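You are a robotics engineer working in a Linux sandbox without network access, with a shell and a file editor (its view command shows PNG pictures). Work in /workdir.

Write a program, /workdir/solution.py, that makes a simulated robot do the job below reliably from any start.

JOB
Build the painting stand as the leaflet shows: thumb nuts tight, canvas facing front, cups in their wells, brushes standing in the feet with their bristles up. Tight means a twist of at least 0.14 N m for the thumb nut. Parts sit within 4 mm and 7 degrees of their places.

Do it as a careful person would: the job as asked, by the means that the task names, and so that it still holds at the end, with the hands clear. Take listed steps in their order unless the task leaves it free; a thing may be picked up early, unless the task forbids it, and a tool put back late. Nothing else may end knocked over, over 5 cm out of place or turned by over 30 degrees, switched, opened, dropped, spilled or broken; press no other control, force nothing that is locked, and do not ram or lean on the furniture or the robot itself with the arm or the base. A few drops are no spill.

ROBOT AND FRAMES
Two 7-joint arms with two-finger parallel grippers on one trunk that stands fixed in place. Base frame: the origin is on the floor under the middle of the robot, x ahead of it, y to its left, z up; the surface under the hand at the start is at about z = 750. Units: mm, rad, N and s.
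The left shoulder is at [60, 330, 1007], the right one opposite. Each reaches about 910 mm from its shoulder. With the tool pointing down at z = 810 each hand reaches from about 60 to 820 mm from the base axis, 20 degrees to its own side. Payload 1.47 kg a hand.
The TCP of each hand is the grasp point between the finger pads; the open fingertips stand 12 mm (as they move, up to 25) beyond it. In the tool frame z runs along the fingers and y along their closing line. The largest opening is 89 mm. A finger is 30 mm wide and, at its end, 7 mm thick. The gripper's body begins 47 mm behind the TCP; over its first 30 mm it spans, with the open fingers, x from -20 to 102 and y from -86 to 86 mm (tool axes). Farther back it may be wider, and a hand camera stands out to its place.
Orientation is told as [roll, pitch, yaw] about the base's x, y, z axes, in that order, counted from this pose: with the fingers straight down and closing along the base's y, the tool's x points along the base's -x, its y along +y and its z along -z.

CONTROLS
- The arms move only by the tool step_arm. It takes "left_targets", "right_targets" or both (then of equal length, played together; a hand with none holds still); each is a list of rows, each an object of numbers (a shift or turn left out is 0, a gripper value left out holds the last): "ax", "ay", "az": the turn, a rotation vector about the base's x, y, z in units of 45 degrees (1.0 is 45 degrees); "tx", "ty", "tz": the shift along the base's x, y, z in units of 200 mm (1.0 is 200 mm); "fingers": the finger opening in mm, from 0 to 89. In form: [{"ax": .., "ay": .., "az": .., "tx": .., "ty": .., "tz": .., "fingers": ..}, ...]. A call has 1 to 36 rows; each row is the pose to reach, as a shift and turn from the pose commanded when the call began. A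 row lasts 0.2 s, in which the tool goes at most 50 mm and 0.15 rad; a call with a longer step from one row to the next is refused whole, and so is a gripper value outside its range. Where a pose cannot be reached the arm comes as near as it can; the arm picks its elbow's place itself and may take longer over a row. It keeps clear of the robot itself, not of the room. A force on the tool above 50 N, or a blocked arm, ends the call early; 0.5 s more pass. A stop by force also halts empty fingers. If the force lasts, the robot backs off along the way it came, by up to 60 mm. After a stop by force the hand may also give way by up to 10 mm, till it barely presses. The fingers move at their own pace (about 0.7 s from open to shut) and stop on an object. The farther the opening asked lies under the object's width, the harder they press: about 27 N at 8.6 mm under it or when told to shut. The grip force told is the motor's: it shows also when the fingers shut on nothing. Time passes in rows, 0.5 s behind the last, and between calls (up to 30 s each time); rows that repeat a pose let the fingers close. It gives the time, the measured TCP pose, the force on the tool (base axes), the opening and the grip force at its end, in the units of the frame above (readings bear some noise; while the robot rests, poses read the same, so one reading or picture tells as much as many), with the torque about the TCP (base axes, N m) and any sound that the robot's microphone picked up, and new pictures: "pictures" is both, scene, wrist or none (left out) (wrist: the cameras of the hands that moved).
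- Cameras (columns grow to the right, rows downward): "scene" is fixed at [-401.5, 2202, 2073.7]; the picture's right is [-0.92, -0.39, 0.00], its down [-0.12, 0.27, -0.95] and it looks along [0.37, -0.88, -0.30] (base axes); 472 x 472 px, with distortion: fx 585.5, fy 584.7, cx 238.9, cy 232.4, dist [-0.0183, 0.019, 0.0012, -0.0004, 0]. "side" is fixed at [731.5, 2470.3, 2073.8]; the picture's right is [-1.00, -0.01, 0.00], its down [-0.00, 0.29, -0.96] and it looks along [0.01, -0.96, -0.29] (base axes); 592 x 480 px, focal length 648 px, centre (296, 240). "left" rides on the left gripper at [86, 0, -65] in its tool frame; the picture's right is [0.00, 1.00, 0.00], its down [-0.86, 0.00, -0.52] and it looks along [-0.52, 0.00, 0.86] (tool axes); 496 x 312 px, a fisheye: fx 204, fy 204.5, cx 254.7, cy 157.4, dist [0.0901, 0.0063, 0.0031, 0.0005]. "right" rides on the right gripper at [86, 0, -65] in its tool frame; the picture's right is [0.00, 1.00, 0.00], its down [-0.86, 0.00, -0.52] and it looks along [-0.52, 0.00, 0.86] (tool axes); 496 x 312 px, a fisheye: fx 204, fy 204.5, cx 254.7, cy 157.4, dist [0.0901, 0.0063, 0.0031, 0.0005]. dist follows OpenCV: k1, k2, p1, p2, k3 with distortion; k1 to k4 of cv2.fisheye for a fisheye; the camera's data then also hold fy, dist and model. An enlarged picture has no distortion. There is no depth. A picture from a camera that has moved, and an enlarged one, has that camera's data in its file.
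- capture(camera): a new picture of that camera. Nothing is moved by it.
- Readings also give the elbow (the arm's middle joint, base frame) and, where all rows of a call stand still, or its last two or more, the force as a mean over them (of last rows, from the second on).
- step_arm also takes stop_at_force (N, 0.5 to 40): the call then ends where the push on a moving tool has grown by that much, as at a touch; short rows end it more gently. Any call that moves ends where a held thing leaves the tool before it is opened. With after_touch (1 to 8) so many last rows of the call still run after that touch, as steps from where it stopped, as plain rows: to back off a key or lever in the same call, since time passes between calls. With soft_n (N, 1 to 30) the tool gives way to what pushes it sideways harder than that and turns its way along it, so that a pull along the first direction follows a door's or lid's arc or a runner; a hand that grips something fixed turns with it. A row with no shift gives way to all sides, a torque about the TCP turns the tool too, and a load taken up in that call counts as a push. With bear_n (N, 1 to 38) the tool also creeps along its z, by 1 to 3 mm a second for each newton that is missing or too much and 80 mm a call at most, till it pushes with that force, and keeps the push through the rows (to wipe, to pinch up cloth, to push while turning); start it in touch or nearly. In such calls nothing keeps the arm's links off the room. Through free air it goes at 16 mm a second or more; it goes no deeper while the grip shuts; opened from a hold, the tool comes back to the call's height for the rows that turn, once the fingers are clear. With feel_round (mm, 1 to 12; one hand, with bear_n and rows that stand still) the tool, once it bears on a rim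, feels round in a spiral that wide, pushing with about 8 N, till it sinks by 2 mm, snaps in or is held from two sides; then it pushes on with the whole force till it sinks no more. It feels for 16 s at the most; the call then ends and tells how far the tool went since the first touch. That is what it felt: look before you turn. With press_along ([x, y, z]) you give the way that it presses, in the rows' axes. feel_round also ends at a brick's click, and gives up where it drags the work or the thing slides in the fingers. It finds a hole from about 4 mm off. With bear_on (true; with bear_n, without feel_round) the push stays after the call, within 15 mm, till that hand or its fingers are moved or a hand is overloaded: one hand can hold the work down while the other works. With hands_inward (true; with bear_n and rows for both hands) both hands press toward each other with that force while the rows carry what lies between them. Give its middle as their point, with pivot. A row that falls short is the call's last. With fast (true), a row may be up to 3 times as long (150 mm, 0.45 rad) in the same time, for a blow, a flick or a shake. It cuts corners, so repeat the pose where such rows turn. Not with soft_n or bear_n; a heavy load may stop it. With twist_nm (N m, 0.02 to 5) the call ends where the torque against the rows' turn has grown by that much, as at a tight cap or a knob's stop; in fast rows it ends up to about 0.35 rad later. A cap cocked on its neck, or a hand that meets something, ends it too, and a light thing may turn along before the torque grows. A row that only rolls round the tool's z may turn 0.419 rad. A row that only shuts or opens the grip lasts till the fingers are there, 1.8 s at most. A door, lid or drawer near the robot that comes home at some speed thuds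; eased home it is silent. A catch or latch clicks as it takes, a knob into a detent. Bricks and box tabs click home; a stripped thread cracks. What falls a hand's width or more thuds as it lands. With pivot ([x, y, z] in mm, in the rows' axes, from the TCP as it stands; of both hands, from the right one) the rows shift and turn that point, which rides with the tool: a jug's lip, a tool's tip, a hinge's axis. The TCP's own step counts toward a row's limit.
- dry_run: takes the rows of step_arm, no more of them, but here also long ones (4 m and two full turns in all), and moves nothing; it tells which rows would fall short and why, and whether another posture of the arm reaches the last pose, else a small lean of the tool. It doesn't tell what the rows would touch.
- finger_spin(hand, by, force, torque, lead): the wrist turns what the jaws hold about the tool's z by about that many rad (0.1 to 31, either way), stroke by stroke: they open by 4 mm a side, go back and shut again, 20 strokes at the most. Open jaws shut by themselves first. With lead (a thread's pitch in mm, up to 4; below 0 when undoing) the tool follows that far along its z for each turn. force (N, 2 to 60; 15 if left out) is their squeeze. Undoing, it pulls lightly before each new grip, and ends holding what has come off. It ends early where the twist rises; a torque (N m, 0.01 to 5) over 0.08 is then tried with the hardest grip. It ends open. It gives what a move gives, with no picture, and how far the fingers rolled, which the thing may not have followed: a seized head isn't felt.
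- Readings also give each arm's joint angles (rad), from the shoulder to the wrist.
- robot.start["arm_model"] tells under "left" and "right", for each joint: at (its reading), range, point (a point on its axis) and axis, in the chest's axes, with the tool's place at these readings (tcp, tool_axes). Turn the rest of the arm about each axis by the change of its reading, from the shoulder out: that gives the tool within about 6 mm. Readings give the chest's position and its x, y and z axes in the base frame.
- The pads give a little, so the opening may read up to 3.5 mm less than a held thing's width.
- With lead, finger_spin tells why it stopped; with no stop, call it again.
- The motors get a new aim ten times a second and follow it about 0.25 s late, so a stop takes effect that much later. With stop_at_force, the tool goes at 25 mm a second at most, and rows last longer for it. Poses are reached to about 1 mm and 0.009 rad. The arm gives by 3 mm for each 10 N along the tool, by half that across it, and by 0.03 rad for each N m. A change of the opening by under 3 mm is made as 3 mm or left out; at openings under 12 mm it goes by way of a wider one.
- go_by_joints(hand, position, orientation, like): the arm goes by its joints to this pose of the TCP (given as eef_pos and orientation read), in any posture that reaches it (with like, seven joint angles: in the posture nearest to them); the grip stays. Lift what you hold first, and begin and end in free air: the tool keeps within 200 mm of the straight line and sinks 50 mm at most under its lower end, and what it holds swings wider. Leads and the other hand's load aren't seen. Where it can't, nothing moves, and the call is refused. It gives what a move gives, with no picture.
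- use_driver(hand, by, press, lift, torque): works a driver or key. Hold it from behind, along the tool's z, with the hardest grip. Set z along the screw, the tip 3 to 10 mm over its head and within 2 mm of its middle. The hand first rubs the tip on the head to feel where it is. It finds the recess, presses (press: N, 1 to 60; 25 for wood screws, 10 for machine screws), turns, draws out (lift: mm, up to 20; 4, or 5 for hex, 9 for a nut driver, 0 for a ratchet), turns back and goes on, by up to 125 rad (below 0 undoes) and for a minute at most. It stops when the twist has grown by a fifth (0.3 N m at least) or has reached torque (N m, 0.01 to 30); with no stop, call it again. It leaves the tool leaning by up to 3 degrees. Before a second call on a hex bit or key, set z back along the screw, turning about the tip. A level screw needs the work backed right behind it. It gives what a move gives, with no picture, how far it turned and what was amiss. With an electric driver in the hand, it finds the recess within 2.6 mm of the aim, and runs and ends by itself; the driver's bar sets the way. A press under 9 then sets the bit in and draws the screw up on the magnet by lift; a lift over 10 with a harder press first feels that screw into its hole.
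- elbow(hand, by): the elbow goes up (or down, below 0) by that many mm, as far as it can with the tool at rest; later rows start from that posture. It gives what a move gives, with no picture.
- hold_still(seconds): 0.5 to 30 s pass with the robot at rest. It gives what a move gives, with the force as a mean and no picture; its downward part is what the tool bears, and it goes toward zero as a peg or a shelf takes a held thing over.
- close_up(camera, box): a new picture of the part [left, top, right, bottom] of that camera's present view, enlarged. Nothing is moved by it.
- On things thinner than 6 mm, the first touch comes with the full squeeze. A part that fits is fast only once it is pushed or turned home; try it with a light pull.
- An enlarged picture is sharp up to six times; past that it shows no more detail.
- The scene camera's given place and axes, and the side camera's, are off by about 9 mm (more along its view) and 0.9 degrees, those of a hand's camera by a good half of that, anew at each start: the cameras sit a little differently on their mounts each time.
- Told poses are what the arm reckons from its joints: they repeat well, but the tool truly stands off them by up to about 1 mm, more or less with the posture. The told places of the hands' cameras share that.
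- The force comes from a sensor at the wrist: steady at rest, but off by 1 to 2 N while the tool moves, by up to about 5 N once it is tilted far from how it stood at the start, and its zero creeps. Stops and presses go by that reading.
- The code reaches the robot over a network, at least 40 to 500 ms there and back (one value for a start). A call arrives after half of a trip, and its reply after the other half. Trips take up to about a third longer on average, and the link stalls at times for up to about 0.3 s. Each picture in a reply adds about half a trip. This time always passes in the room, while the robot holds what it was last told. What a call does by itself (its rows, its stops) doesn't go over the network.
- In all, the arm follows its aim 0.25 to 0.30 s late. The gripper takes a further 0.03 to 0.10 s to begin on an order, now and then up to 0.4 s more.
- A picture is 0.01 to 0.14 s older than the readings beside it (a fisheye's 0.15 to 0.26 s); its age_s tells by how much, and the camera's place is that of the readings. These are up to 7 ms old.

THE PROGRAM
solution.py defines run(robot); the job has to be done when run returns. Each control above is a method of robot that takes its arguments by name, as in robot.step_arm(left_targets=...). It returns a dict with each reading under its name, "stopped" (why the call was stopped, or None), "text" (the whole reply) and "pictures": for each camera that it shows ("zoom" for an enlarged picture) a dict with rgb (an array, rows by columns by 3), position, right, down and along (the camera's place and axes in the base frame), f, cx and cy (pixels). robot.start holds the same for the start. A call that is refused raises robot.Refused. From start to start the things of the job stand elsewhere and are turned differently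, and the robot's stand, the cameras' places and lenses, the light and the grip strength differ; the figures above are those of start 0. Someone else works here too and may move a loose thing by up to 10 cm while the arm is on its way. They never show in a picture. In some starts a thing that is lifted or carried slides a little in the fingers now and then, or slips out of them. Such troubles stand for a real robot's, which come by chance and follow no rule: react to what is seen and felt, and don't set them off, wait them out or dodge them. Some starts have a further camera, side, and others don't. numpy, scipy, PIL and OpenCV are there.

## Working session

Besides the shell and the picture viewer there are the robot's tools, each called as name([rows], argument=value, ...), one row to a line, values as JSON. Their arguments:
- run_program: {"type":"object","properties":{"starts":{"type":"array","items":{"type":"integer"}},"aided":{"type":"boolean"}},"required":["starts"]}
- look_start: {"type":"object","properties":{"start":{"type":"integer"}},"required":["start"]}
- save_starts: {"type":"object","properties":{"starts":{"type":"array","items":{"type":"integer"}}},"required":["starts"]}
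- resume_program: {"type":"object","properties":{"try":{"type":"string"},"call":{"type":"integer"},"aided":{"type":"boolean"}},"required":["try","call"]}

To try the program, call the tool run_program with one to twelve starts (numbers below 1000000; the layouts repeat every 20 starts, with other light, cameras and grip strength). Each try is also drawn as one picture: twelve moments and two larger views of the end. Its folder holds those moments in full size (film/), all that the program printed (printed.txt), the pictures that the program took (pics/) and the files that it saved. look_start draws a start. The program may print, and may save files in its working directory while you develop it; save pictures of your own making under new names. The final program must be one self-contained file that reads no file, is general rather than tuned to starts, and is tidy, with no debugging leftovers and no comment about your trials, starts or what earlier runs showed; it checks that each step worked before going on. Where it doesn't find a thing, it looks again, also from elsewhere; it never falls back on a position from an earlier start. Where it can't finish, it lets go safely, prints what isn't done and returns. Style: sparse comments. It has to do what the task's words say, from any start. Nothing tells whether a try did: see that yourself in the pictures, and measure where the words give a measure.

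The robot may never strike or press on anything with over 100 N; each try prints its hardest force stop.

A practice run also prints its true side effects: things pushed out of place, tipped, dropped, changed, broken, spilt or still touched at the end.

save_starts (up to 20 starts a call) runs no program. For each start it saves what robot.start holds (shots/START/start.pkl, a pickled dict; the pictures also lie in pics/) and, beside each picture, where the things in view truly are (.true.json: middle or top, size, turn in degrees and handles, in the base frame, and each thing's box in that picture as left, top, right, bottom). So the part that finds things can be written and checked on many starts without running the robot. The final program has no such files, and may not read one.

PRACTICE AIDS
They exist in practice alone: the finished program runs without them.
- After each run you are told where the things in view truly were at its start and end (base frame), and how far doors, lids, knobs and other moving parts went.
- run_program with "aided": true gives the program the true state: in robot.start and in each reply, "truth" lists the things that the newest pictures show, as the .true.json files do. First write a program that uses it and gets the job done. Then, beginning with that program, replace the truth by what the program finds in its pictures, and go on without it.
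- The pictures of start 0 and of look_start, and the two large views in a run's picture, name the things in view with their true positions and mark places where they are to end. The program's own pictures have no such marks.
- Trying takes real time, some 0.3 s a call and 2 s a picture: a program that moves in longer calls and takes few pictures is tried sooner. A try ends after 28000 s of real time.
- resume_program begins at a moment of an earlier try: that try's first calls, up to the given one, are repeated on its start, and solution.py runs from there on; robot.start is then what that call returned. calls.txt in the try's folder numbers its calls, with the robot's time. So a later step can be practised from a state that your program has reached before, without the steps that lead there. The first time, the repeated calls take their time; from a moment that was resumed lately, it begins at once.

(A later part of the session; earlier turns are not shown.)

```bash
cd /workdir && cat src/80_job.py; cat dev.py
```

```text
# ---------------------------------------------------------------- the job

class Seat:
    """A place in the stand. Its part comes down into it from the first of the levels and can catch at each of them;
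    it first meets its hosts at the spots. The fingers leave it to slide the last of the way, the drop, by itself.
    A shaky part can be knocked out again till the keeper's part is in."""

    def __init__(self, rig, title, place, hosts, levels, spots, drop=0.0):
        self.rig, self.title, self.kind = rig, title, KIT[title.split()[-1]]
        self.place, self.hosts, self.levels, self.stroke = np.array(place, float), hosts, levels, levels[0]
        self.spots, self.drop, self.attempts = np.array(spots, float), drop, 0
        self.part = self.keeper = None
        self.screwed, self.shaky = self.kind.name == 'nut', self.kind.name in ('canvas', 'washer', 'cup', 'brush')
        self.slack = 0 if self.screwed else np.clip(levels[-1] - 4, 0, 12)

    @property
    def nominal(self):
        return self.rig.beam.home @ pose(self.place)

    @property
    def parts(self):
        return [host.part for host in self.hosts]

    def frame(self, lift=0.0):
        """The part's pose that far over the seat, as the hosts really stand."""
        entry = raised(self.nominal, self.stroke)
        spots = apply(entry, self.spots)
        moves = [host.part.T @ inv(host.nominal) for host in self.hosts]
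        real = np.array([apply(move, spot) for move, spot in zip(itertools.cycle(moves), spots)])
        yaw = turn_of(moves[0])[2]
        if len(moves) > 1:
            yaw = cross(unit(spots[0] - spots[1]), unit(real[0] - real[1]))[2]
        entry = nudged(entry, np.r_[0, 0, 0, 0, 0, 0 if self.kind.round else yaw])
        return pose((real - apply(entry, self.spots)).mean(0) + (lift - self.stroke) * Z) @ entry

    def height(self, part):
        return part.place[2] - self.frame()[2, 3]

    def is_under(self, part, within=8):
        return norm(part.place[:2] - self.frame()[:2, 3]) < within and self.height(part) > -5

    def take_in(self, part):
        self.part, part.built, part.home, part.hosts = part, True, self.nominal, self.parts
        shift_stand(self.rig, {})


def leaflet(rig):
    """The seats in the leaflet's order."""
    sides = {'left': 1, 'right': -1}
    base = Seat(rig, 'beam', (0, 0, 0), [], [0], [])
    base.part = rig.beam

    def pair(name, x, y, z, hosts, *more):
        return [Seat(rig, f'{side} {name}', (x, s * y, z), [host], *more) for (side, s), host in zip(sides.items(), hosts)]

    def on_posts(name, x, z, levels, bottom):
        return Seat(rig, name, (x, 0, z), posts, levels, [(-x, s * POST_Y, bottom) for s in sides.values()])

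    feet = pair('foot', 0, FOOT_Y, 13, [base] * 2, [32, 19.7, 12], [(-24, 0, -13), (24, 0, -13)])
    posts = pair('post', 0, POST_Y, 117, [base] * 2, [26], [(0, 0, -111)])
    blocks = pair('block', 0, POST_Y, 47, posts, [196, 174], [(0, 0, -15)])
    ledge = on_posts('ledge', -5.5, 69, [166, 144], -7)
    canvas = Seat(rig, 'canvas', (-17, 0, 118), [ledge], [8], [(0, 66, -50), (0, -66, -50)])
    clamp = on_posts('clamp', -12.5, 170, [65, 43, 5], -7)
    rail = on_posts('rail', 0, 212, [22], -6)
    mast = Seat(rig, 'mast', (0, 0, 126), [rail], [212, 171, 70, 26], [(0, 0, -120)])
    washers = pair('washer', 0, POST_Y, 220, posts, [10], [(0, 0, -2)], 3.0)
    nuts = pair('nut', 0, POST_Y, 229.5, posts, [6], [(0, 0, -7.5)])
    cups = pair('cup', -6, WELL_Y, 82, [ledge] * 2, [8], [(0, 0, -14)])
    brushes = pair('brush', BRUSH_X, FOOT_Y, 70, feet, [21], [(0, 0, -65)])
    for seat, keeper in zip([canvas, *washers], [clamp, *nuts]):
        seat.keeper = keeper
    return [*feet, *posts, *blocks, ledge, canvas, clamp, rail, mast, *washers, *nuts, *cups, *brushes]


OVER, PUSH, TWIST, ATTEMPTS = 3.0, 2.8, 0.22, 8


def line_up(plan, seat, lift, watched, reach):
    """Brings the held part to that height over its seat, as exactly as the arm allows."""
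    arm, part = plan.arm, plan.part
    for allowed in (0.5, 0.5, 1.5, 1.5, 2.5):
        measure(arm, apply(raised(part.T, -2), seat.spots), watched, reach)
        wanted, reach = seat.frame(lift), 1.5
        miss, askew_by = apply(wanted, seat.spots) - apply(part.T, seat.spots), twist_between(part.T, wanted)[3:]
        dev.log('off', miss.ravel(), askew_by * 1e3)
        tilt = norm(askew_by[:2 if part.kind.round else 3]) / 0.012
        off = max(norm(miss[:, :2]).max(), 0.5 * tilt)
        if off > 0.5:
            release_height(plan, seat)
            if tilt < 1 and norm(np.ptp(miss[:, :2], axis=0)) < 0.6:
                wanted = pose(miss.mean(0)) @ part.T
            arm.shift(wanted @ inv(arm.hold), **({'stop_at_force': 5} if off > 3 else {}))
            check_grip(plan)
        if off < allowed:
            return
    raise Trouble(f'the {part.kind.name} can not be lined up with its place')


def release_height(plan, seat):
    """How near to its seat the hand can bring the part, the way that it holds it."""
    arm = plan.arm
    hand, things = hand_boxes(plan.width, GAPE).at(inv(arm.hold)), Room(arm).things
    for lift in np.arange(seat.drop, seat.slack + 0.1):
        if hand.at(seat.frame(lift)).gap(things) > (-0.5 if lift + 1 > seat.slack else 0.5):
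            return lift
    raise Trouble(f'the {seat.kind.name} has slid too far in the fingers')


def bring_over(plan, seat):
    """Carries the part to just over its seat, with the other hand watching; tells whether that hand does."""
    arm = plan.arm
    travel(arm, plan.put)
    check_grip(plan)
    measure(arm, apply(seat.frame(seat.stroke + HOVER / 2), seat.spots), False, 5)
    seated = seat.frame(release_height(plan, seat)) @ inv(arm.hold)
    arm.move(seat.frame(seat.stroke + HOVER / 2) @ inv(arm.hold), 15, stop_at_force=6)
    check_grip(plan)
    arm.move(seat.frame(seat.stroke + 5) @ inv(arm.hold), 2, stop_at_force=4)
    path = arm.chain.follow(through([arm.T, seated, pose(plan.put_way) @ seated]), arm.q[None])[0][0]
    watched = watch(arm, seat.parts, apply(seat.frame(seat.stroke), seat.spots), [arm.q, *path])
    dev.log('watched', watched, arm.other.T[:3, 3], arm.other.T[:3, 2])
    check_grip(plan)
    line_up(plan, seat, seat.stroke + 5, watched, 3)
    return watched


def push_home(plan, seat, watched):
    """Lowers the part into its seat; where it catches, it is felt in, or looked at and set right.
    Tells whether it went as far as the hand can take it."""
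    arm, part = plan.arm, plan.part
    arm.rest()
    best, fruitless, zero = np.inf, 0, arm.force
    while fruitless < 7:
        height, home = seat.height(part), seat.stroke - 1 if seat.screwed else release_height(plan, seat)
        depth = height - home + (OVER if seat.screwed or not home else 0)
        stopped = sink(arm, depth, [height - level for level in seat.levels + [home]], PUSH + 0.3 * fruitless)
        check_grip(plan)
        left = seat.height(part) - home
        dev.log('descent', bool(stopped), 'left', left, 'home', float(home), arm.force - zero, arm.torque)
        best, fruitless = min(best, left), 0 if left < best - 3 else fruitless + 1
        if left < 1.5 or fruitless > 0 and left + home < min(seat.slack, 5):
            return left < 1.5
        if fruitless % 2 == 0:
            feel(arm, 1.5 + 0.25 * fruitless, 0.2 / max(norm(seat.spots[0, :2]), 24), zero)
            dev.log('wiggled', seat.height(part) - home, arm.force - zero)
        else:
            arm.move(raised(arm.aim, 2.5))
            line_up(plan, seat, seat.height(part), watched, 3)
    raise Trouble(f'the {seat.title} does not go in')


def tighten(plan, seat):
    """Screws the held nut down; tells whether it got tight."""
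    arm = plan.arm
    park(arm.other)
    while seat.height(plan.part) > -4:
        reply = arm.call('finger_spin', hand=arm.name, by=25.0, torque=TWIST, lead=1.0)
        arm.aim = arm.T.copy()
        dev.log('spun', reply['stopped'], seat.height(plan.part), arm.width, reply['text'][-700:], list(reply))
        if reply['stopped']:
            return 'torque asked' in reply['stopped']
    return False


def sits_in(seat, part, views):
    """Whether the views show the part in its seat. If they show it near by, it is taken to be there."""
    rig = seat.rig
    spots, look = apply(seat.frame(), seat.spots), ((2, 2, 3, 0.02, 0.02, 0.02), None, views, [part])
    dev.keep('after', (seat, part, views))
    fits = [fit_with(rig, spots, part.kind, seat.frame(), *look, 3, True)]
    if fits[0][0].score < 0.85:
        fits += [fit_with(rig, spots, part.kind, T, *look, 6, False) for T in (seat.frame(), part.T)]
    body, stand = max(fits, key=lambda f: f[0].worth)
    dev.draw('after', body.traces, views)
    if body.score > 0.45:
        shift_stand(rig, stand)
        part.T = body.T
    off = twist_between(seat.frame(), body.T)
    dev.log('after', seat.title, off * dev.K, [round(float(f[0].score), 2) for f in fits], [round(float(b.score), 2) for b in stand.values()], apply(inv(rig.beam.T), part.place))
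    return body.score > 0.45 and norm(off[:2]) < 3.6 and -OVER < off[2] < 2.5 and norm(off[3:5 if part.kind.round else 6]) < 5 * DEG


def build_in(plan, seat):
    arm, part, watched = plan.arm, plan.part, False
    take(plan)
    if part.lift:
        watched = bring_over(plan, seat)
        home = push_home(plan, seat, watched)
    if seat.screwed:
        home, watched = tighten(plan, seat), False
    let_go(plan)
    if seat.screwed and not home:
        raise Trouble(f'the {seat.title} does not get tight')
    groups = np.r_[part.boxes.corners(), around(part.place, 35)], around(apply(part.T, seat.spots).mean(0), 45)
    if not (home and sits_in(seat, part, both_views(arm, groups, watched))
            or sits_in(seat, part, close_looks(seat.rig, part))):
        raise Trouble(f'the {seat.title} does not sit in its place')
    seat.take_in(part)


def find_again(seat, part):
    """Looks for a part that is not where it was: in its seat if it was last over that, else all around."""
    rig, last = seat.rig, part.T
    if seat.is_under(part, 30):
        for lift in [0] + [level for level in seat.levels if 8 < level < seat.height(part) + 3][:1]:
            part.T = seat.frame(lift)
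            if inspect(rig, part):
                return
    rig.parts.remove(part)
    near = np.clip(last[:3, 3], rig.middle - (110, 420, 0), rig.middle + (150, 420, 0))
    dev.log('search', part.kind.name, near)
    search(rig, [part.kind], [[near + 110 * Y, near - 110 * Y], *whole_table(rig)])


def loose_parts(seat):
    """The loose parts that would suit the seat, once it is sure how each of them lies."""
    rig, kind = seat.rig, seat.kind
    for _ in range(4):
        parts = [p for p in rig.parts if p.kind is kind and not p.built]
        if not parts and search(rig, [kind], whole_table(rig)):
            break
        for part in parts:
            if not part.sure and not inspect(rig, part):
                find_again(seat, part)
        parts = [p for p in rig.parts if p.kind is kind and not p.built]
        if parts and all(p.sure for p in parts):
            return [p for p in parts if seat.is_under(p)] or parts
    raise Trouble(f'no loose {kind.name} is to be found')


def choose(seat, parts):
    """The best plan for one of the parts: to the seat, or else to a spot where it can be taken anew.
    None if a part had to be rolled over or slid clear first."""
    rig, goal, stroke = seat.rig, seat.frame(seat.drop), seat.stroke - seat.drop
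    for part in parts:
        part.lift = LIFT
        if seat.is_under(part):
            threaded = seat.screwed and seat.height(part) < seat.stroke - 1 and part.T[2, 2] > 0.99
            part.lift = 0 if threaded else max(LIFT, seat.stroke - seat.height(part) + HOVER)
    plans = [plan for part in parts if (plan := best_plan(rig, part, goal, stroke, seat.spots))]
    if plans:
        return min(plans, key=lambda plan: plan.cost)
    liftable = [part for part in parts if best_plan(rig, part, part.T)]
    for way, part in itertools.product((detour, handover), liftable):
        if plan := way(rig, part, goal, stroke):
            return plan
    for part in liftable:
        for stop in itertools.islice(free_spots(rig, part, part.T), 4):
            if norm(stop[:3, 3] - part.place) > 40 and (plan := best_plan(rig, part, stop)):
                return plan
    if any(way(rig, part) for way, part in itertools.product((roll_over, slide), parts)):
        return None
    parts[0].sure = False
    raise Trouble(f'the {seat.kind.name} can not be gripped where it lies')


def attempt(seat):
    """One go at building a part into the seat; tells whether it went without trouble."""
    plan = None
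    try:
        parts = loose_parts(seat)
        if seat.is_under(parts[0]) and not seat.screwed and sits_in(seat, parts[0], close_looks(seat.rig, parts[0])):
            seat.take_in(parts[0])
            return True
        plan = choose(seat, parts)
        dev.plan(plan)
        if plan and plan.stroke:
            build_in(plan, seat)
        elif plan:
            take(plan)
            set_down(plan)
        return True
    except Trouble as trouble:
        print(f'{seat.title}: {trouble}')
        dev.log('TROUBLE', seat.title, trouble)
        with noted():
            recover(seat, plan, trouble)
        return False


@contextlib.contextmanager
def noted():
    """Tells of a trouble and goes on."""
    try:
        yield
    except Trouble as trouble:
        print(f'Trouble: {trouble}.')
        dev.log('TROUBLE noted', trouble)


def recover(seat, plan, trouble):
    """Gets the hands empty and clear, and finds a part that has got lost."""
    lost = isinstance(trouble, Lost)
    if plan and not lost:
        plan.part.failed.append((plan.arm, plan.start @ plan.grasp))
    for holder in filter(None, (plan, plan and plan.giver)):
        try:
            if holder.arm.load:
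                put_aside(holder)
                lost = False
        except Lost:
            lost = True
        except Trouble:
            unload(holder)
    for arm in seat.rig.arms:
        open_up(arm)
        if isinstance(trouble, NoWay):
            with contextlib.suppress(NoWay):
                park(arm)
    if lost:
        find_again(seat, plan.part)


def review(seat):
    """Looks whether the part still sits in the seat, and counts it as loose again if not."""
    part = seat.part
    seat.part, part.built, part.sure = None, False, False
    if not any(sits_in(seat, part, close_looks(seat.rig, part, count)) for count in (1, 2)):
        raise Trouble(f'the {seat.title} has left its place')
    seat.take_in(part)


def build(seats):
    """Fills the seats in their order. After a mishap it looks at the parts that nothing holds yet."""
    while seat := next((seat for seat in seats if seat.part is None), None):
        if seat.attempts == ATTEMPTS:
            raise Trouble(f'the {seat.title} could not be built in')
        dev.log('=====', seat.title)
        seat.attempts += 1
        if not attempt(seat):
            for built in seats:
                if built.part and built.shaky and not (built.keeper and built.keeper.part):
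                    with noted():
                        review(built)
        dev.keep(seat.title.replace(' ', '_'), (seat.rig, seats))


def run(robot):
    dev.robot = robot = dev.wrap(robot)
    rig, seats = Rig(robot), []
    try:
        first = find_beam(rig)
        seats = leaflet(rig)
        calibrate(first)
        calibrate(first.other)
        find_leaflet(rig)
        search(rig, STOCK, whole_table(rig))
        rig.furnish()
        build(seats)
    except Trouble as trouble:
        print(f'Stopped: {trouble}.')
        dev.log('STOPPED', trouble)
    for arm in rig.arms:
        with noted():
            park(arm)
    undone = [seat.title for seat in seats if seat.part is None]
    print('The stand is built.' if seats and not undone else f'Not done: {", ".join(undone) or "all of it"}.')
import pickle, time, os
from PIL import Image
np.set_printoptions(precision=2, suppress=True, linewidth=200)
class Dev:
    verbose = 0
    K = (1, 1, 1, 1e3, 1e3, 1e3)
    def __init__(s):
        s.calls = 0; s.clock = 0; s.n = 0; s.t0 = time.time(); s.file = 'log.txt'; s.text = ''
    def log(s, *a, level=0):
        if level > s.verbose: return
        t = ' '.join(('%.2f' % x if isinstance(x, float) else str(x)) for x in a)
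        t = '[%d %.0fs c%.0f] %s' % (s.calls, s.clock, time.process_time(), t)
        if s.file is None: print(t)
        else: open(s.file, 'a').write(t + '\n')
    def plan(s, plan):
        if plan: s.log('plan', plan.part.kind.name, plan.arm.name, 'HAND' if plan.giver else 'direct' if plan.stroke else 'DETOUR', 'cost', float(plan.cost), 'tip', apply(plan.grasp, tip_of(plan.width) * Z).round(), 'w', float(plan.width), 'pick z', (plan.start @ plan.grasp)[:3, 2], 'put z', (plan.goal @ plan.grasp)[:3, 2], 'x', (plan.goal @ plan.grasp)[:3, 0], 'up', plan.start[2, :3], plan.goal[2, :3])
    def wrap(s, robot):
        class R:
            start, Refused = robot.start, robot.Refused
            def __getattr__(r, name):
                def f(**k):
                    s.calls += 1
                    try: reply = getattr(robot, name)(**k)
                    except robot.Refused as e:
                        s.log('REFUSED', name, e, {a: np.round(b, 2).tolist() for a, b in k.items() if a in ('position', 'orientation', 'like')}); raise
                    s.clock = reply.get('clock', s.clock); s.text = reply.get('text', '')
                    opts = {a: b for a, b in k.items() if not a.endswith('targets') and a not in ('like',)}
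                    if s.file: open('texts.txt', 'a').write('#%d %s %s\n%s\n' % (s.calls, name, opts, s.text if name not in ('capture', 'close_up') else ''))
                    return reply
                return f
        return R()
    def draw(s, name, traces, views, cols=4):
        ims = []
        for v in views:
            im = np.ascontiguousarray(v.rgb).copy()
            for t in traces:
                if t.view is v:
                    m = t.misses()[0]; ok = ((np.abs(m) < np.maximum(1.3, .25 * t.scale)[:, None]) * t.merit).max(1) > 0.15
                    for (x, y), o in zip(v.project(apply(t.body.T, t.P)), ok):
                        cv2.circle(im, (int(x * 16), int(y * 16)), 16, (0, 255, 0) if o else (255, 0, 255), -1, cv2.LINE_AA, 4)
            ims.append(im[::-1, ::-1])
        if not ims: return
        cols = min(cols, len(ims)); h = max(i.shape[0] for i in ims)
        M = np.zeros((-(-len(ims) // cols) * h, cols * 496, 3), np.uint8)
        for k, i in enumerate(ims): M[k // cols * h:k // cols * h + i.shape[0], k % cols * 496:k % cols * 496 + i.shape[1]] = i
        Image.fromarray(M).save('d%04d_%s.jpg' % (s.calls, name), quality=88)
    def keep(s, name, thing):
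        class P(pickle.Pickler):
            def persistent_id(p, o):
                if isinstance(o, Kind): return ('kind', o.name)
                if isinstance(o, np.ndarray) and o.dtype == np.uint8 and o.ndim == 3: return ('jpg', cv2.imencode('.jpg', o[..., ::-1], [1, 97, cv2.IMWRITE_JPEG_SAMPLING_FACTOR, cv2.IMWRITE_JPEG_SAMPLING_FACTOR_444])[1].tobytes())
                if isinstance(o, Trace): return ('none', '')
                if type(o).__name__ == 'R': return ('robot', '')
                if isinstance(o, type) and globals().get(o.__name__) is o: return ('class', o.__name__)
        if s.file: P(open('k%04d_%s.pkl' % (s.calls, name), 'wb')).dump(thing)
    def load(s, path, robot=None):
        class U(pickle.Unpickler):
            def persistent_load(u, p): return None if p[0] == 'none' else np.ascontiguousarray(cv2.imdecode(np.frombuffer(p[1], np.uint8), 1)[..., ::-1]) if p[0] == 'jpg' else KIT[p[1]] if p[0] == 'kind' else globals()[p[1]] if p[0] == 'class' else robot
        return U(open(path, 'rb')).load()
dev = Dev()
Rig.sheet = None; Rig.slides = 0; Plan.giver = None

ATTEMPTS = 6
_build = build
def build(seats):
    seats = list(seats)
    while True:
        try: return _build(seats)
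        except Trouble as t:
            dev.log('STOPPED', t)
            bad = [next(s for s in seats if s.part is None)]
            for s in seats:
                if any(h in bad for h in s.hosts): bad.append(s)
            seats = [s for s in seats if s not in bad]
```

```bash
cd /workdir && cat src/45_arm.py src/50_plan.py
```

```text
class Trouble(Exception):
    """A step did not work out; the message says how."""


class NoWay(Trouble):
    pass


def row_for(A, B, fingers=None):
    twist = twist_between(A, B)
    row = dict(zip(('tx', 'ty', 'tz', 'ax', 'ay', 'az'), np.r_[twist[:3] / 200, twist[3:] / (45 * DEG)].tolist()))
    return row if fingers is None else row | {'fingers': float(np.clip(fingers, 0, OPEN))}


class Arm:
    """One arm: its last readings, the pose that it was last told, and what it holds."""

    def __init__(self, rig, name, start):
        self.rig, self.name = rig, name
        self.side = 1 if name == 'left' else -1
        self.chain = Chain(start['arm_model'][name], pose(start['chest position'], np.array(start['chest axes']).T))
        self.eye, self.lens = Eye(), start['pictures'][name]
        self.load = self.hold = self.station = None
        self.read(start)
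        self.aim = self.T.copy()

    def read(self, reply):
        def get(key):
            return np.array(reply[f'{self.name}_{key}'], float)
        self.T = pose(get('eef_pos'), Rotation.from_euler('xyz', get('orientation')).as_matrix() @ TOOL_DOWN)
        self.q, self.width = get('joint angles'), float(get('width'))
        self.force, self.torque = get('wrist_force'), get('ft_torque')
        if self.load:
            self.load.T = self.T @ self.hold

    @property
    def other(self):
        return self.rig.arms[1 - self.rig.arms.index(self)]

    @property
    def boxes(self):
        return hand_boxes(self.width) + (self.load.kind.solid.at(self.hold) if self.load else Boxes())

    def ask(self, control, **arguments):
        robot = self.rig.robot
        try:
            return getattr(robot, control)(**arguments)
        except robot.Refused as refusal:
            raise Trouble(f'{control} was refused: {refusal}') from None

    def call(self, control, **arguments):
        reply = self.ask(control, **arguments)
        for arm in self.rig.arms:
            arm.read(reply)
        self.station = None
        return reply

    def rows(self, poses, fingers=None, **options):
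        """Plays the poses; gives why that was stopped, or None."""
        poses = through([self.aim, *poses], 45)
        for first in range(0, len(poses), 36):
            piece = poses[first:first + 36]
            rows = [row_for(self.aim, T, fingers) for T in piece]
            reply = self.call('step_arm', **{f'{self.name}_targets': rows}, **options)
            if reply['stopped']:
                self.aim = self.T.copy()
                return reply['stopped']
            self.aim = raised(piece[-1], (self.T[2, 3] - piece[-1][2, 3]) * ('bear_n' in options))
        return None

    def move(self, T, step=30.0, **options):
        return self.rows(between(self.aim, T, step), **options)

    def shift(self, T, **options):
        """A fine move to T that also makes up for much of the arm's present miss."""
        return self.move(nudged(T, np.repeat((0.5, 1), 3) * twist_between(self.T, self.aim)), **options)

    def grip(self, opening):
        self.rows([self.aim], fingers=opening)

    def rest(self, seconds=0.5):
        self.call('hold_still', seconds=seconds)

    def swing(self, q):
        T = self.chain.forward(q)[0][0]
        angles = Rotation.from_matrix(T[:3, :3] @ TOOL_DOWN).as_euler('xyz')
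        try:
            reply = self.call('go_by_joints', hand=self.name, position=T[:3, 3].tolist(), orientation=angles.tolist(),
                              like=q.tolist())
        except Trouble:
            if np.abs(q - self.q).max() > 0.35:
                return self.swing((q + self.q) / 2) or self.swing(q)
            return self.move(T, 20)
        self.aim = self.T.copy() if reply['stopped'] else T
        return reply['stopped']

    def view(self, picture):
        if self.station is None:
            self.station = Station(self.eye, camera_pose(picture), blind_boxes(self.width).at(self.T))
        return View(picture, self.station)

    def whole_view(self):
        self.rest()
        return self.view(self.ask('capture', camera=self.name)['pictures'][self.name])

    def zoom(self, middle, half):
        size = np.array(self.lens['rgb'].shape[1::-1])
        half = np.clip(half, size[0] / 12, size[1] / 2)
        middle = np.clip(middle, half, size - half)
        box = np.r_[middle - half, middle + half].round().astype(int).tolist()
        return self.view(self.ask('close_up', camera=self.name, box=box)['pictures']['zoom'])

    def close_ups(self, *groups):
        """A close-up of each group of points that is in view."""
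        if self.station is None:
            self.rest()
        whole, views = View(self.lens, Station(self.eye, self.T @ CAMERA, Boxes())), []
        for points in groups:
            uv = whole.project(points)
            uv = uv[whole.inside(uv, -20)]
            if len(uv):
                views.append(self.zoom((uv.min(0) + uv.max(0)) / 2, np.ptp(uv, axis=0).max() / 2 + 4))
        return views


# ---------------------------------------------------------------- planning

LIFT, HOVER, GAPE = 40.0, 20.0, 10.0


class Part:
    """A part where it was last seen. It is sure if no other way of lying suits the pictures."""

    def __init__(self, kind, T):
        self.kind, self.T, self.lift = kind, T, LIFT
        self.built = self.flat = self.sure = self.inspected = False
        self.failed, self.home, self.hosts = [], None, []

    def found_at(self, body):
        self.T, self.flat = body.T, body.flat
        self.sure = body.score > SURE and body.lead > 0.05 * body.count

    @property
    def boxes(self):
        return self.kind.solid.at(self.T)

    @property
    def place(self):
        return self.T[:3, 3]


class Room:
    """All that one arm has to keep clear of. The other arm counts at the given postures."""

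    def __init__(self, arm, without=(), postures=None):
        self.arm, other = arm, arm.other
        self.things = Boxes.join([arm.rig.fixed, arm.rig.props]
                                 + [p.boxes for p in arm.rig.parts if p not in without and p is not arm.load])
        self.boxes, self.balls, self.radii = self.things, np.zeros((0, 3)), np.zeros(0)
        postures = [other.q] if postures is None else postures
        if len(postures):
            poses, balls = other.chain.spheres(np.array(postures))
            self.boxes += placed(other.boxes, poses)
            self.balls, self.radii = balls.reshape(-1, 3), np.tile(Chain.RADII, len(poses))

    def links(self, q):
        """How far the links stay from it all, per posture."""
        balls = self.arm.chain.spheres(q)[1][:, 4:]
        radii = Chain.RADII[4:]
        gap = (self.boxes.distance(balls.reshape(-1, 3)).min(1).reshape(len(balls), -1) - radii).min(1)
        mutual = norm(balls[:, :, None] - self.balls) - radii[:, None] - self.radii
        return np.minimum(gap, mutual.min((1, 2), initial=99) - 10)

    def gaps(self, q, body):
        """How far the links, and the boxes that ride on the tool, stay from it all and from the arm itself."""
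        poses, balls = self.arm.chain.spheres(q)
        local = (balls[:, :11] - poses[:, None, :3, 3]) @ poses[:, :3, :3]
        own = body.distance(local.reshape(-1, 3)).min(1).reshape(len(q), -1) - Chain.RADII[:11] + 10
        gap = np.minimum(np.minimum(self.links(q) - 5, own.min(1)), gaps_at(body, poses, self.boxes).min(1))
        if len(self.balls):
            local = (self.balls - poses[:, None, :3, 3]) @ poses[:, :3, :3]
            theirs = body.distance(local.reshape(-1, 3)).min(1).reshape(len(q), -1) - self.radii - 8
            gap = np.minimum(gap, theirs.min(1))
        return gap


def route(arm, goal, room, margin):
    """Postures that lead to the goal by straight moves of the joints, or None. Away from its ends it keeps the margin."""
    chain, body = arm.chain, arm.boxes
    ends = np.array([arm.q, goal])
    ends_at = chain.forward(ends)[0]
    end_gaps = room.gaps(ends, body)
    reach = norm(body.corners()).max()
    low = np.minimum(ends_at[:, :2, 3].min(0) - 30, arm.rig.middle[:2] - (150, 450))
    high = np.maximum(ends_at[:, :2, 3].max(0) + 30, arm.rig.middle[:2] + (150, 450))

    def clear(q):
        poses = chain.forward(q)[0]
        off = norm(poses[:, None, :3, 3] - ends_at[:, :3, 3])
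        need = np.minimum((np.minimum(end_gaps - 1, 0.7 * end_gaps) + 0.15 * off).min(1), margin)
        over_table = ((poses[:, :2, 3] > low) & (poses[:, :2, 3] < high)).all(1)
        return (room.gaps(q, body) > need) & (over_table | (arm.load is None))

    def passable(a, b):
        poses, balls = chain.spheres(np.linspace(a, b, 7))
        length = max(norm(np.diff(balls, axis=0)).sum(0).max(), norm(np.diff(poses[:, :3, 3], axis=0)).sum()
                     + reach * sum(norm(twist_between(A, B)[3:]) for A, B in zip(poses, poses[1:])))
        q = np.linspace(a, b, int(length / 14) + 3)[1:-1]
        return all(clear(part).all() for part in (q[2::5], q) if len(part))

    nodes, known = ends, {}
    random = np.random.default_rng(0)
    for scatter in (0, 0.15, 0.35, 0.7, None):
        cost = np.abs((nodes[:, None] - nodes) * (1, 1, 1, 1, 0.7, 0.7, 0.5)).max(2) + 0.25 * norm(nodes[:, None] - nodes) + 0.6
        for _ in range(250):
            for (i, j), good in known.items():
                if not good:
                    cost[i, j] = cost[j, i] = 0
            before = dijkstra(cost, indices=1, return_predecessors=True)[1]
            if before[0] < 0:
                break
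            path = [0]
            while path[-1] != 1:
                path.append(before[path[-1]])
            for edge in zip(path, path[1:]):
                if edge not in known:
                    known[edge] = passable(*nodes[list(edge)])
                if not known[edge]:
                    break
            else:
                return list(nodes[path[1:]])
        if scatter is None:
            return None
        q = np.r_[np.repeat(np.linspace(arm.q, goal, 5), 8, 0), np.repeat(ends, 12, 0)]
        q += scatter * random.normal(size=q.shape) * np.repeat((1, 0.3), (40, 24))[:, None]
        poses = chain.forward(q)[0]
        poses[:40, :3, 3] += np.tile([(0, 0, 40), (0, 0, 90), (0, 0, 160), (-30, 0, 240), (-70, 0, 40), (-90, 0, 140),
                                      (-30, 110 * arm.side, 60), (-60, 200 * arm.side, 150)], (5, 1))
        poses[40:, :3, 3] += random.normal(size=(24, 3)) * 35 + 30 * (Z - poses[40:, :3, 2])
        q = np.clip(chain.solve(poses, q, 8)[0], chain.low + 0.1, chain.high - 0.1)
        nodes = np.r_[nodes, q[clear(q)]]


def travel(arm, goal):
    room = Room(arm)
    path = route(arm, goal, room, 20) or route(arm, goal, room, 8)
    if path is None:
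        raise NoWay(f'the {arm.name} arm finds no free way')
    for q in path:
        pieces = int(np.abs((q - arm.q) * (1, 1, 1, 1, 0.7, 0.7, 0.35)).max() / 1.0) + 1
        for stop in np.linspace(arm.q, q, pieces + 1)[1:]:
            if arm.swing(stop):
                raise Trouble(f'the {arm.name} arm was stopped on its way')


def reachable(arm, poses, room, near):
    """For each pose the postures that keep the links clear, with their costs."""
    q, cost = arm.chain.postures(poses, near)
    found = np.isfinite(cost)
    if found.any():
        gap = room.links(q[found])
        cost[found] += np.where(gap > 12, np.maximum(40 - gap, 0) / 30, np.inf)
    return q, cost


def strides(q, near):
    return np.abs(q - near) @ (0.25, 0.25, 0.2, 0.2, 0.15, 0.15, 0.06)


def sphere_of_eyes(elevations, distances, step=22.5):
    return np.array([d * np.array([np.cos(e) * np.cos(a), np.cos(e) * np.sin(a), np.sin(e)])
                     for d in distances for e in np.array(elevations) * DEG for a in np.arange(0, 360, step) * DEG])


def vantages(arm, spot, eyes, costs, room, sights=None):
    """Postures, best first, that put the camera at one of the eyes and show the spot."""
    order = np.argsort(costs)[:70]
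    poses, total = [], []
    for k in order[np.isfinite(costs[order])]:
        along = unit(spot - eyes[k])
        right = unit(cross(Z, along))
        for roll in (0, 35, -35, 80, -80, 180):
            for dip in (0, -22):
                camera = np.c_[right, cross(along, right), along] @ turn(roll * DEG * Z) @ turn(dip * DEG * X)
                poses.append(pose(eyes[k], camera) @ inv(CAMERA))
                total.append(costs[k] + 0.002 * abs(roll) + 0.005 * abs(dip))
    if not poses:
        return
    poses, total = np.array(poses), np.array(total)
    total += 0.6 * angle(poses[:, :3, 2], -Z) ** 2
    body = hand_boxes(OPEN)
    found = []
    for batch in np.array_split(np.argsort(total), len(total) // 40 + 1):
        batch = batch[gaps_at(body, poses[batch], room.boxes).min(1) > 18]
        if sights is not None:
            batch = [k for k in batch if blind_boxes(OPEN).at(poses[k]).hides(sights, apply(poses[k], CAMERA[:3, 3])).mean() < 0.3]
        if len(batch):
            q, cost = reachable(arm, poses[batch], room, arm.q)
            cost += strides(q, arm.q)
            best = cost.argmin(1)
            q, cost = q[np.arange(len(q)), best], 0.5 * cost.min(1) + total[batch]
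            found += [(c, p) for c, p, gap in zip(cost, q, room.gaps(q, body)) if np.isfinite(c) and gap > 12]
        if len(found) >= 16:
            yield from (p for _, p in sorted(found, key=lambda f: f[0]))
            found = []
    yield from (p for _, p in sorted(found, key=lambda f: f[0]))


def in_sight(part, spots, radius, eyes, blind):
    """Per eye, how much of the part's edges near the spots is in view."""
    amounts = []
    for eye in eyes:
        P, _, out, weight, kind = part.kind.seen_from(apply(inv(part.T), eye), 600)
        P = apply(part.T, P + 0.3 * out)
        near = norm(P[:, None] - spots).min(1) < radius
        amounts.append((weight * np.where(kind == 1, 0.3, 1))[near][~blind.hides(P[near], eye)].sum())
    return np.array(amounts)


def grid_on(faces, axis, spacing, most):
    """Points in the middle plane of a pinch."""
    points = []
    for centre, half in zip(faces.centre, faces.half):
        counts = [1 if k == axis else int(min(2 * h / spacing, most)) // 2 * 2 + 1 for k, h in enumerate(half)]
        points += [centre + half * p for p in itertools.product(*[(2 * np.arange(n) + 1) / n - 1 for n in counts])]
    return np.array(points)


@functools.cache
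def grasps_of(kind):
    """Tool poses in the part's frame, with widths, middles of the touch, and costs."""
    found = []
    for axis, faces in kind.pinches:
        across, u, v = np.roll(np.eye(3), -axis, 0)
        width = 2 * faces.half[0, axis]
        patch, sites = grid_on(faces, axis, 1.5, 70), grid_on(faces, axis, 10, 24)
        patch = patch[::len(patch) // 1200 * 2 + 1]
        if len(sites) > 45:
            sites = grid_on(faces, axis, 18, 8)
        for t in np.arange(0, 360, 7.5 if len(sites) < 10 else 15) * DEG:
            along = np.cos(t) * u + np.sin(t) * v
            side = cross(across, along)
            offsets = [deep * along + wide * side for deep in (-6, -3, 0, 0.9, 1.5, 2.7, 6, 10, 14)
                       for wide in ((0, -6, 6, -11, 11) if width == 26 and kind.round else (0,))]
            tips = (sites[:, None] + offsets).reshape(-1, 3)
            depth, aside = (tips @ along)[:, None] - patch @ along, (tips @ side)[:, None] - patch @ side
            touch = (depth > 0) & (depth < 30) & (np.abs(aside) < 15)
            count = touch.sum(1) + 1e-9
            middle = touch @ patch / count[:, None]
            lever = np.sqrt(np.maximum(touch @ norm(patch) ** 2 / count - norm(middle) ** 2, 0.01))
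            bite, lopsided = (touch * depth).sum(1) / count, np.abs((touch * aside).sum(1)) / count
            cost = 4 / lever + 3 / (bite + 0.01) + (lopsided / 11) ** 2
            good = (count > 2) & (bite > 1.3)
            for k in np.nonzero(good & (cost < cost[good].min(initial=9) + 2))[0]:
                found += [(pose(tips[k] - tip_of(width) * along, np.c_[cross(s * across, along), s * across, along]),
                           width, middle[k], cost[k] + 0.5 * kind.weight * norm(middle[k]) / lever[k]) for s in (1, -1)]
    poses, widths, middles, costs = (np.array(c) for c in zip(*found))
    free = gaps_at(PALM, poses, kind.solid, 8).min(1) > 6
    for width in np.unique(widths):
        free[widths == width] &= gaps_at(finger_boxes(width + 6)[:4], poses[widths == width], kind.solid, 3).min(1) > 1.7
    return poses[free], widths[free], middles[free], costs[free]


def hand_costs(poses, widths, boxes):
    """What it costs to have the open hand this close to the boxes; endless where it would touch."""
    costs = np.zeros(len(poses))
    for width in np.unique(widths):
        which = np.nonzero(widths == width)[0]
        body = hand_boxes(width, GAPE)
        for some, least, fine in ((slice(0, 2), 1.2, 4.0), (slice(2, 4), 1.5, 5.0), (slice(4, None), 4.0, 14.0)):
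            which = which[np.isfinite(costs[which])]
            gap = gaps_at(body[some], poses[which], boxes, fine).min(1, initial=fine)
            costs[which] += np.where(gap > least, ((fine - gap) / (fine - least)) ** 2, np.inf)
    return costs


def leaning(frames, grasps):
    """Per pose of the part and per grasp, what the hand's lean costs."""
    tilt = np.arccos(np.clip(-frames[:, 2, :3] @ grasps[:, :3, 2].T, -1, 1))
    roll = np.abs(frames[:, 2, :3] @ grasps[:, :3, 1].T)
    return np.where((tilt < 91 * DEG) & (roll < 0.98), 0.7 * tilt ** 2 + 4 * roll ** 2 + 3 * (roll > 0.75), np.inf)


class Plan:
    """How one arm takes a part and brings it to a goal that it nears from above by the stroke.
    With a giver, the other arm's plan, it takes the part from that arm."""

    def __init__(self, arm, part, start, grasp, width, goal, stroke):
        self.arm, self.part, self.start, self.grasp = arm, part, start, grasp
        self.width, self.goal, self.stroke = width, goal, stroke
        self.pick = self.pick_way = self.put = self.put_way = self.cost = self.giver = None

    @property
    def shut(self):
        return max(self.width - 9, 0)

    def can_pick(self, room):
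        at = self.start @ self.grasp
        self.pick_way = self.way_out(room, self.start, self.part.lift)
        if self.pick_way is not None:
            self.pick = posture_for(room, [pose(self.pick_way) @ at, at, raised(at, self.part.lift)], self.arm.q)
        return self.pick is not None

    def can_put(self, room, near):
        at = self.goal @ self.grasp
        self.put, self.put_way = None, self.way_out(room, self.goal, self.stroke + HOVER)
        if self.put_way is not None:
            hover = pose(self.goal[:3, :3] @ self.part.kind.aside) @ raised(at, self.stroke + HOVER)
            self.put = posture_for(room, [hover, raised(at, self.stroke), at, pose(self.put_way) @ at], near)
        return self.put is not None

    def way_out(self, room, T, rise):
        """A shift that takes the open hand clear of the part at T, if the hand can also rise with it from there."""
        at = T @ self.grasp
        sweep = np.array([at] + between(at, raised(at, rise), 15))
        if not np.isfinite(hand_costs(sweep, np.full(len(sweep), self.width), room.things)).all():
            return None
        back = -at[:3, 2]
        shifts = [45 * unit(w) for w in (back, back + Z, Z, back * (1, 1, 0) + 0.3 * Z, back * (1, 1, 0) + 1e-3 * Z)]
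        poses = np.array([pose(s * shift) @ at for shift in shifts for s in (0.2, 0.45, 0.7, 1)])
        gaps = gaps_at(hand_boxes(self.width + GAPE), poses, room.things + self.part.kind.solid.at(T), 10)
        gaps = gaps.min(1).reshape(len(shifts), -1)
        good = np.nonzero((gaps.min(1) > 1.6) & (gaps[:, -1] > 5.5))[0]
        return shifts[good[np.argmax(gaps[good, -1] - 0.3 * good)]] if len(good) else None


def best_plan(rig, part, goal, stroke=0.0, spots=np.zeros((1, 3))):
    """The best plan to bring the part to the goal, which is a seat if it has a stroke; or None."""
    kind = part.kind
    grasps, widths, middles, base = grasps_of(kind)
    turns = np.array(kind.turns)
    rooms = [Room(arm, [part], []) for arm in rig.arms]
    things = rooms[0].things
    ends = [part.T @ turns, goal @ turns]
    costs = [leaning(frames, grasps) for frames in ends]
    if stroke:
        held = turns[:, None] @ grasps
        ways = (spots.mean(0) - (held @ CAMERA)[..., :3, 3])[..., None, :] @ (held @ CAMERA)[..., :3, :3]
        unseen = np.abs(np.arctan2(ways[..., 0, 1], ways[..., 0, 2])) > 38 * DEG
        costs[1] += kind.fancy(held, middles @ turns[:, :3, :3].transpose(0, 2, 1)) + 1.5 * unseen
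    tilt_bound = base + costs[0].min(0) + costs[1].min(0)
    for frames, cost, lifts in zip(ends, costs, ((0,), np.linspace(0, stroke, int(stroke / 45) + 2))):
        for lift in lifts:
            hopeful = base + costs[0].min(0) + costs[1].min(0) < min(tilt_bound.min() + 12, 99)
            i, g = np.nonzero(np.isfinite(cost) & hopeful)
            near = things[things.distance(frames[:, :3, 3]).min(0) < 330]
            cost[i, g] += hand_costs(raised(frames[i] @ grasps[g], lift), widths[g], near) * (0.3 if lift else 1)
            cost[:, ~hopeful] = np.inf
    bound = base + costs[0].min(0) + costs[1].min(0)
    options = []
    for arm, room in zip(rig.arms, rooms):
        totals = []
        for frames, cost in zip(ends, costs):
            i, g = np.nonzero(np.isfinite(cost + bound))
            total = np.full(cost.shape, np.inf)
            if len(i):
                order = np.argsort(cost[i, g] + bound[g])
                i, g = i[order], g[order]
                poses = frames[i] @ grasps[g]
                keys = np.c_[poses[:, :3, 1:3].reshape(-1, 6) / 0.3, poses[:, :3, 3] / 90].round()
                _, first, group = np.unique(keys, axis=0, return_index=True, return_inverse=True)
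                ease = np.full(len(first), np.inf)
                tried = np.argsort(first)[:110]
                ease[tried] = reachable(arm, poses[first[tried]], room, arm.q)[1].min(1)
                total[i, g] = cost[i, g] + 0.6 * ease[group.ravel()]
                if stroke and frames is ends[1]:
                    total[i, g] += 2 * np.maximum(arm.side * poses[:, 1, 2] + 0.3, 0)
                for who, T in part.failed:
                    total[i, g] += 1.5 * (who is arm) * ((poses[:, :3, :3] * T[:3, :3]).sum((1, 2)) > 2.8)
            totals.append(total)
        for _ in range(3):
            i, j = totals[0].argmin(0), totals[1].argmin(0)
            total = base + totals[0].min(0) + totals[1].min(0)
            options += [(total[g], room, g, i[g], j[g]) for g in np.argsort(total)[:250] if np.isfinite(total[g])]
            totals[1][j, np.arange(len(j))] = np.inf
    tries = 0
    for cost, room, g, i, j in sorted(options, key=lambda o: o[0])[:700]:
        plan = Plan(room.arm, part, ends[0][i] @ inv(turns[j]), turns[j] @ grasps[g], widths[g], goal, stroke)
        if plan.can_pick(room) and plan.can_put(room, plan.pick):
            plan.cost = cost
            return plan
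        tries += plan.pick_way is not None
        if tries > 120:
            break
    return None


def posture_for(room, poses, near):
    """The best posture at the first pose from which rows can follow all the others."""
    arm = room.arm
    q, cost = reachable(arm, poses[0][None], room, near)
    q, cost = q[np.isfinite(cost)], cost[np.isfinite(cost)]
    if not len(q):
        return None
    path, good = arm.chain.follow(through(poses), q)
    good &= room.links(path.reshape(-1, 7)).reshape(len(q), -1).min(1) > 8
    cost = cost + strides(q, near) + 0.5 * arm.chain.strain(path).max(1)
    return q[np.where(good, cost, np.inf).argmin()] if good.any() else None
```

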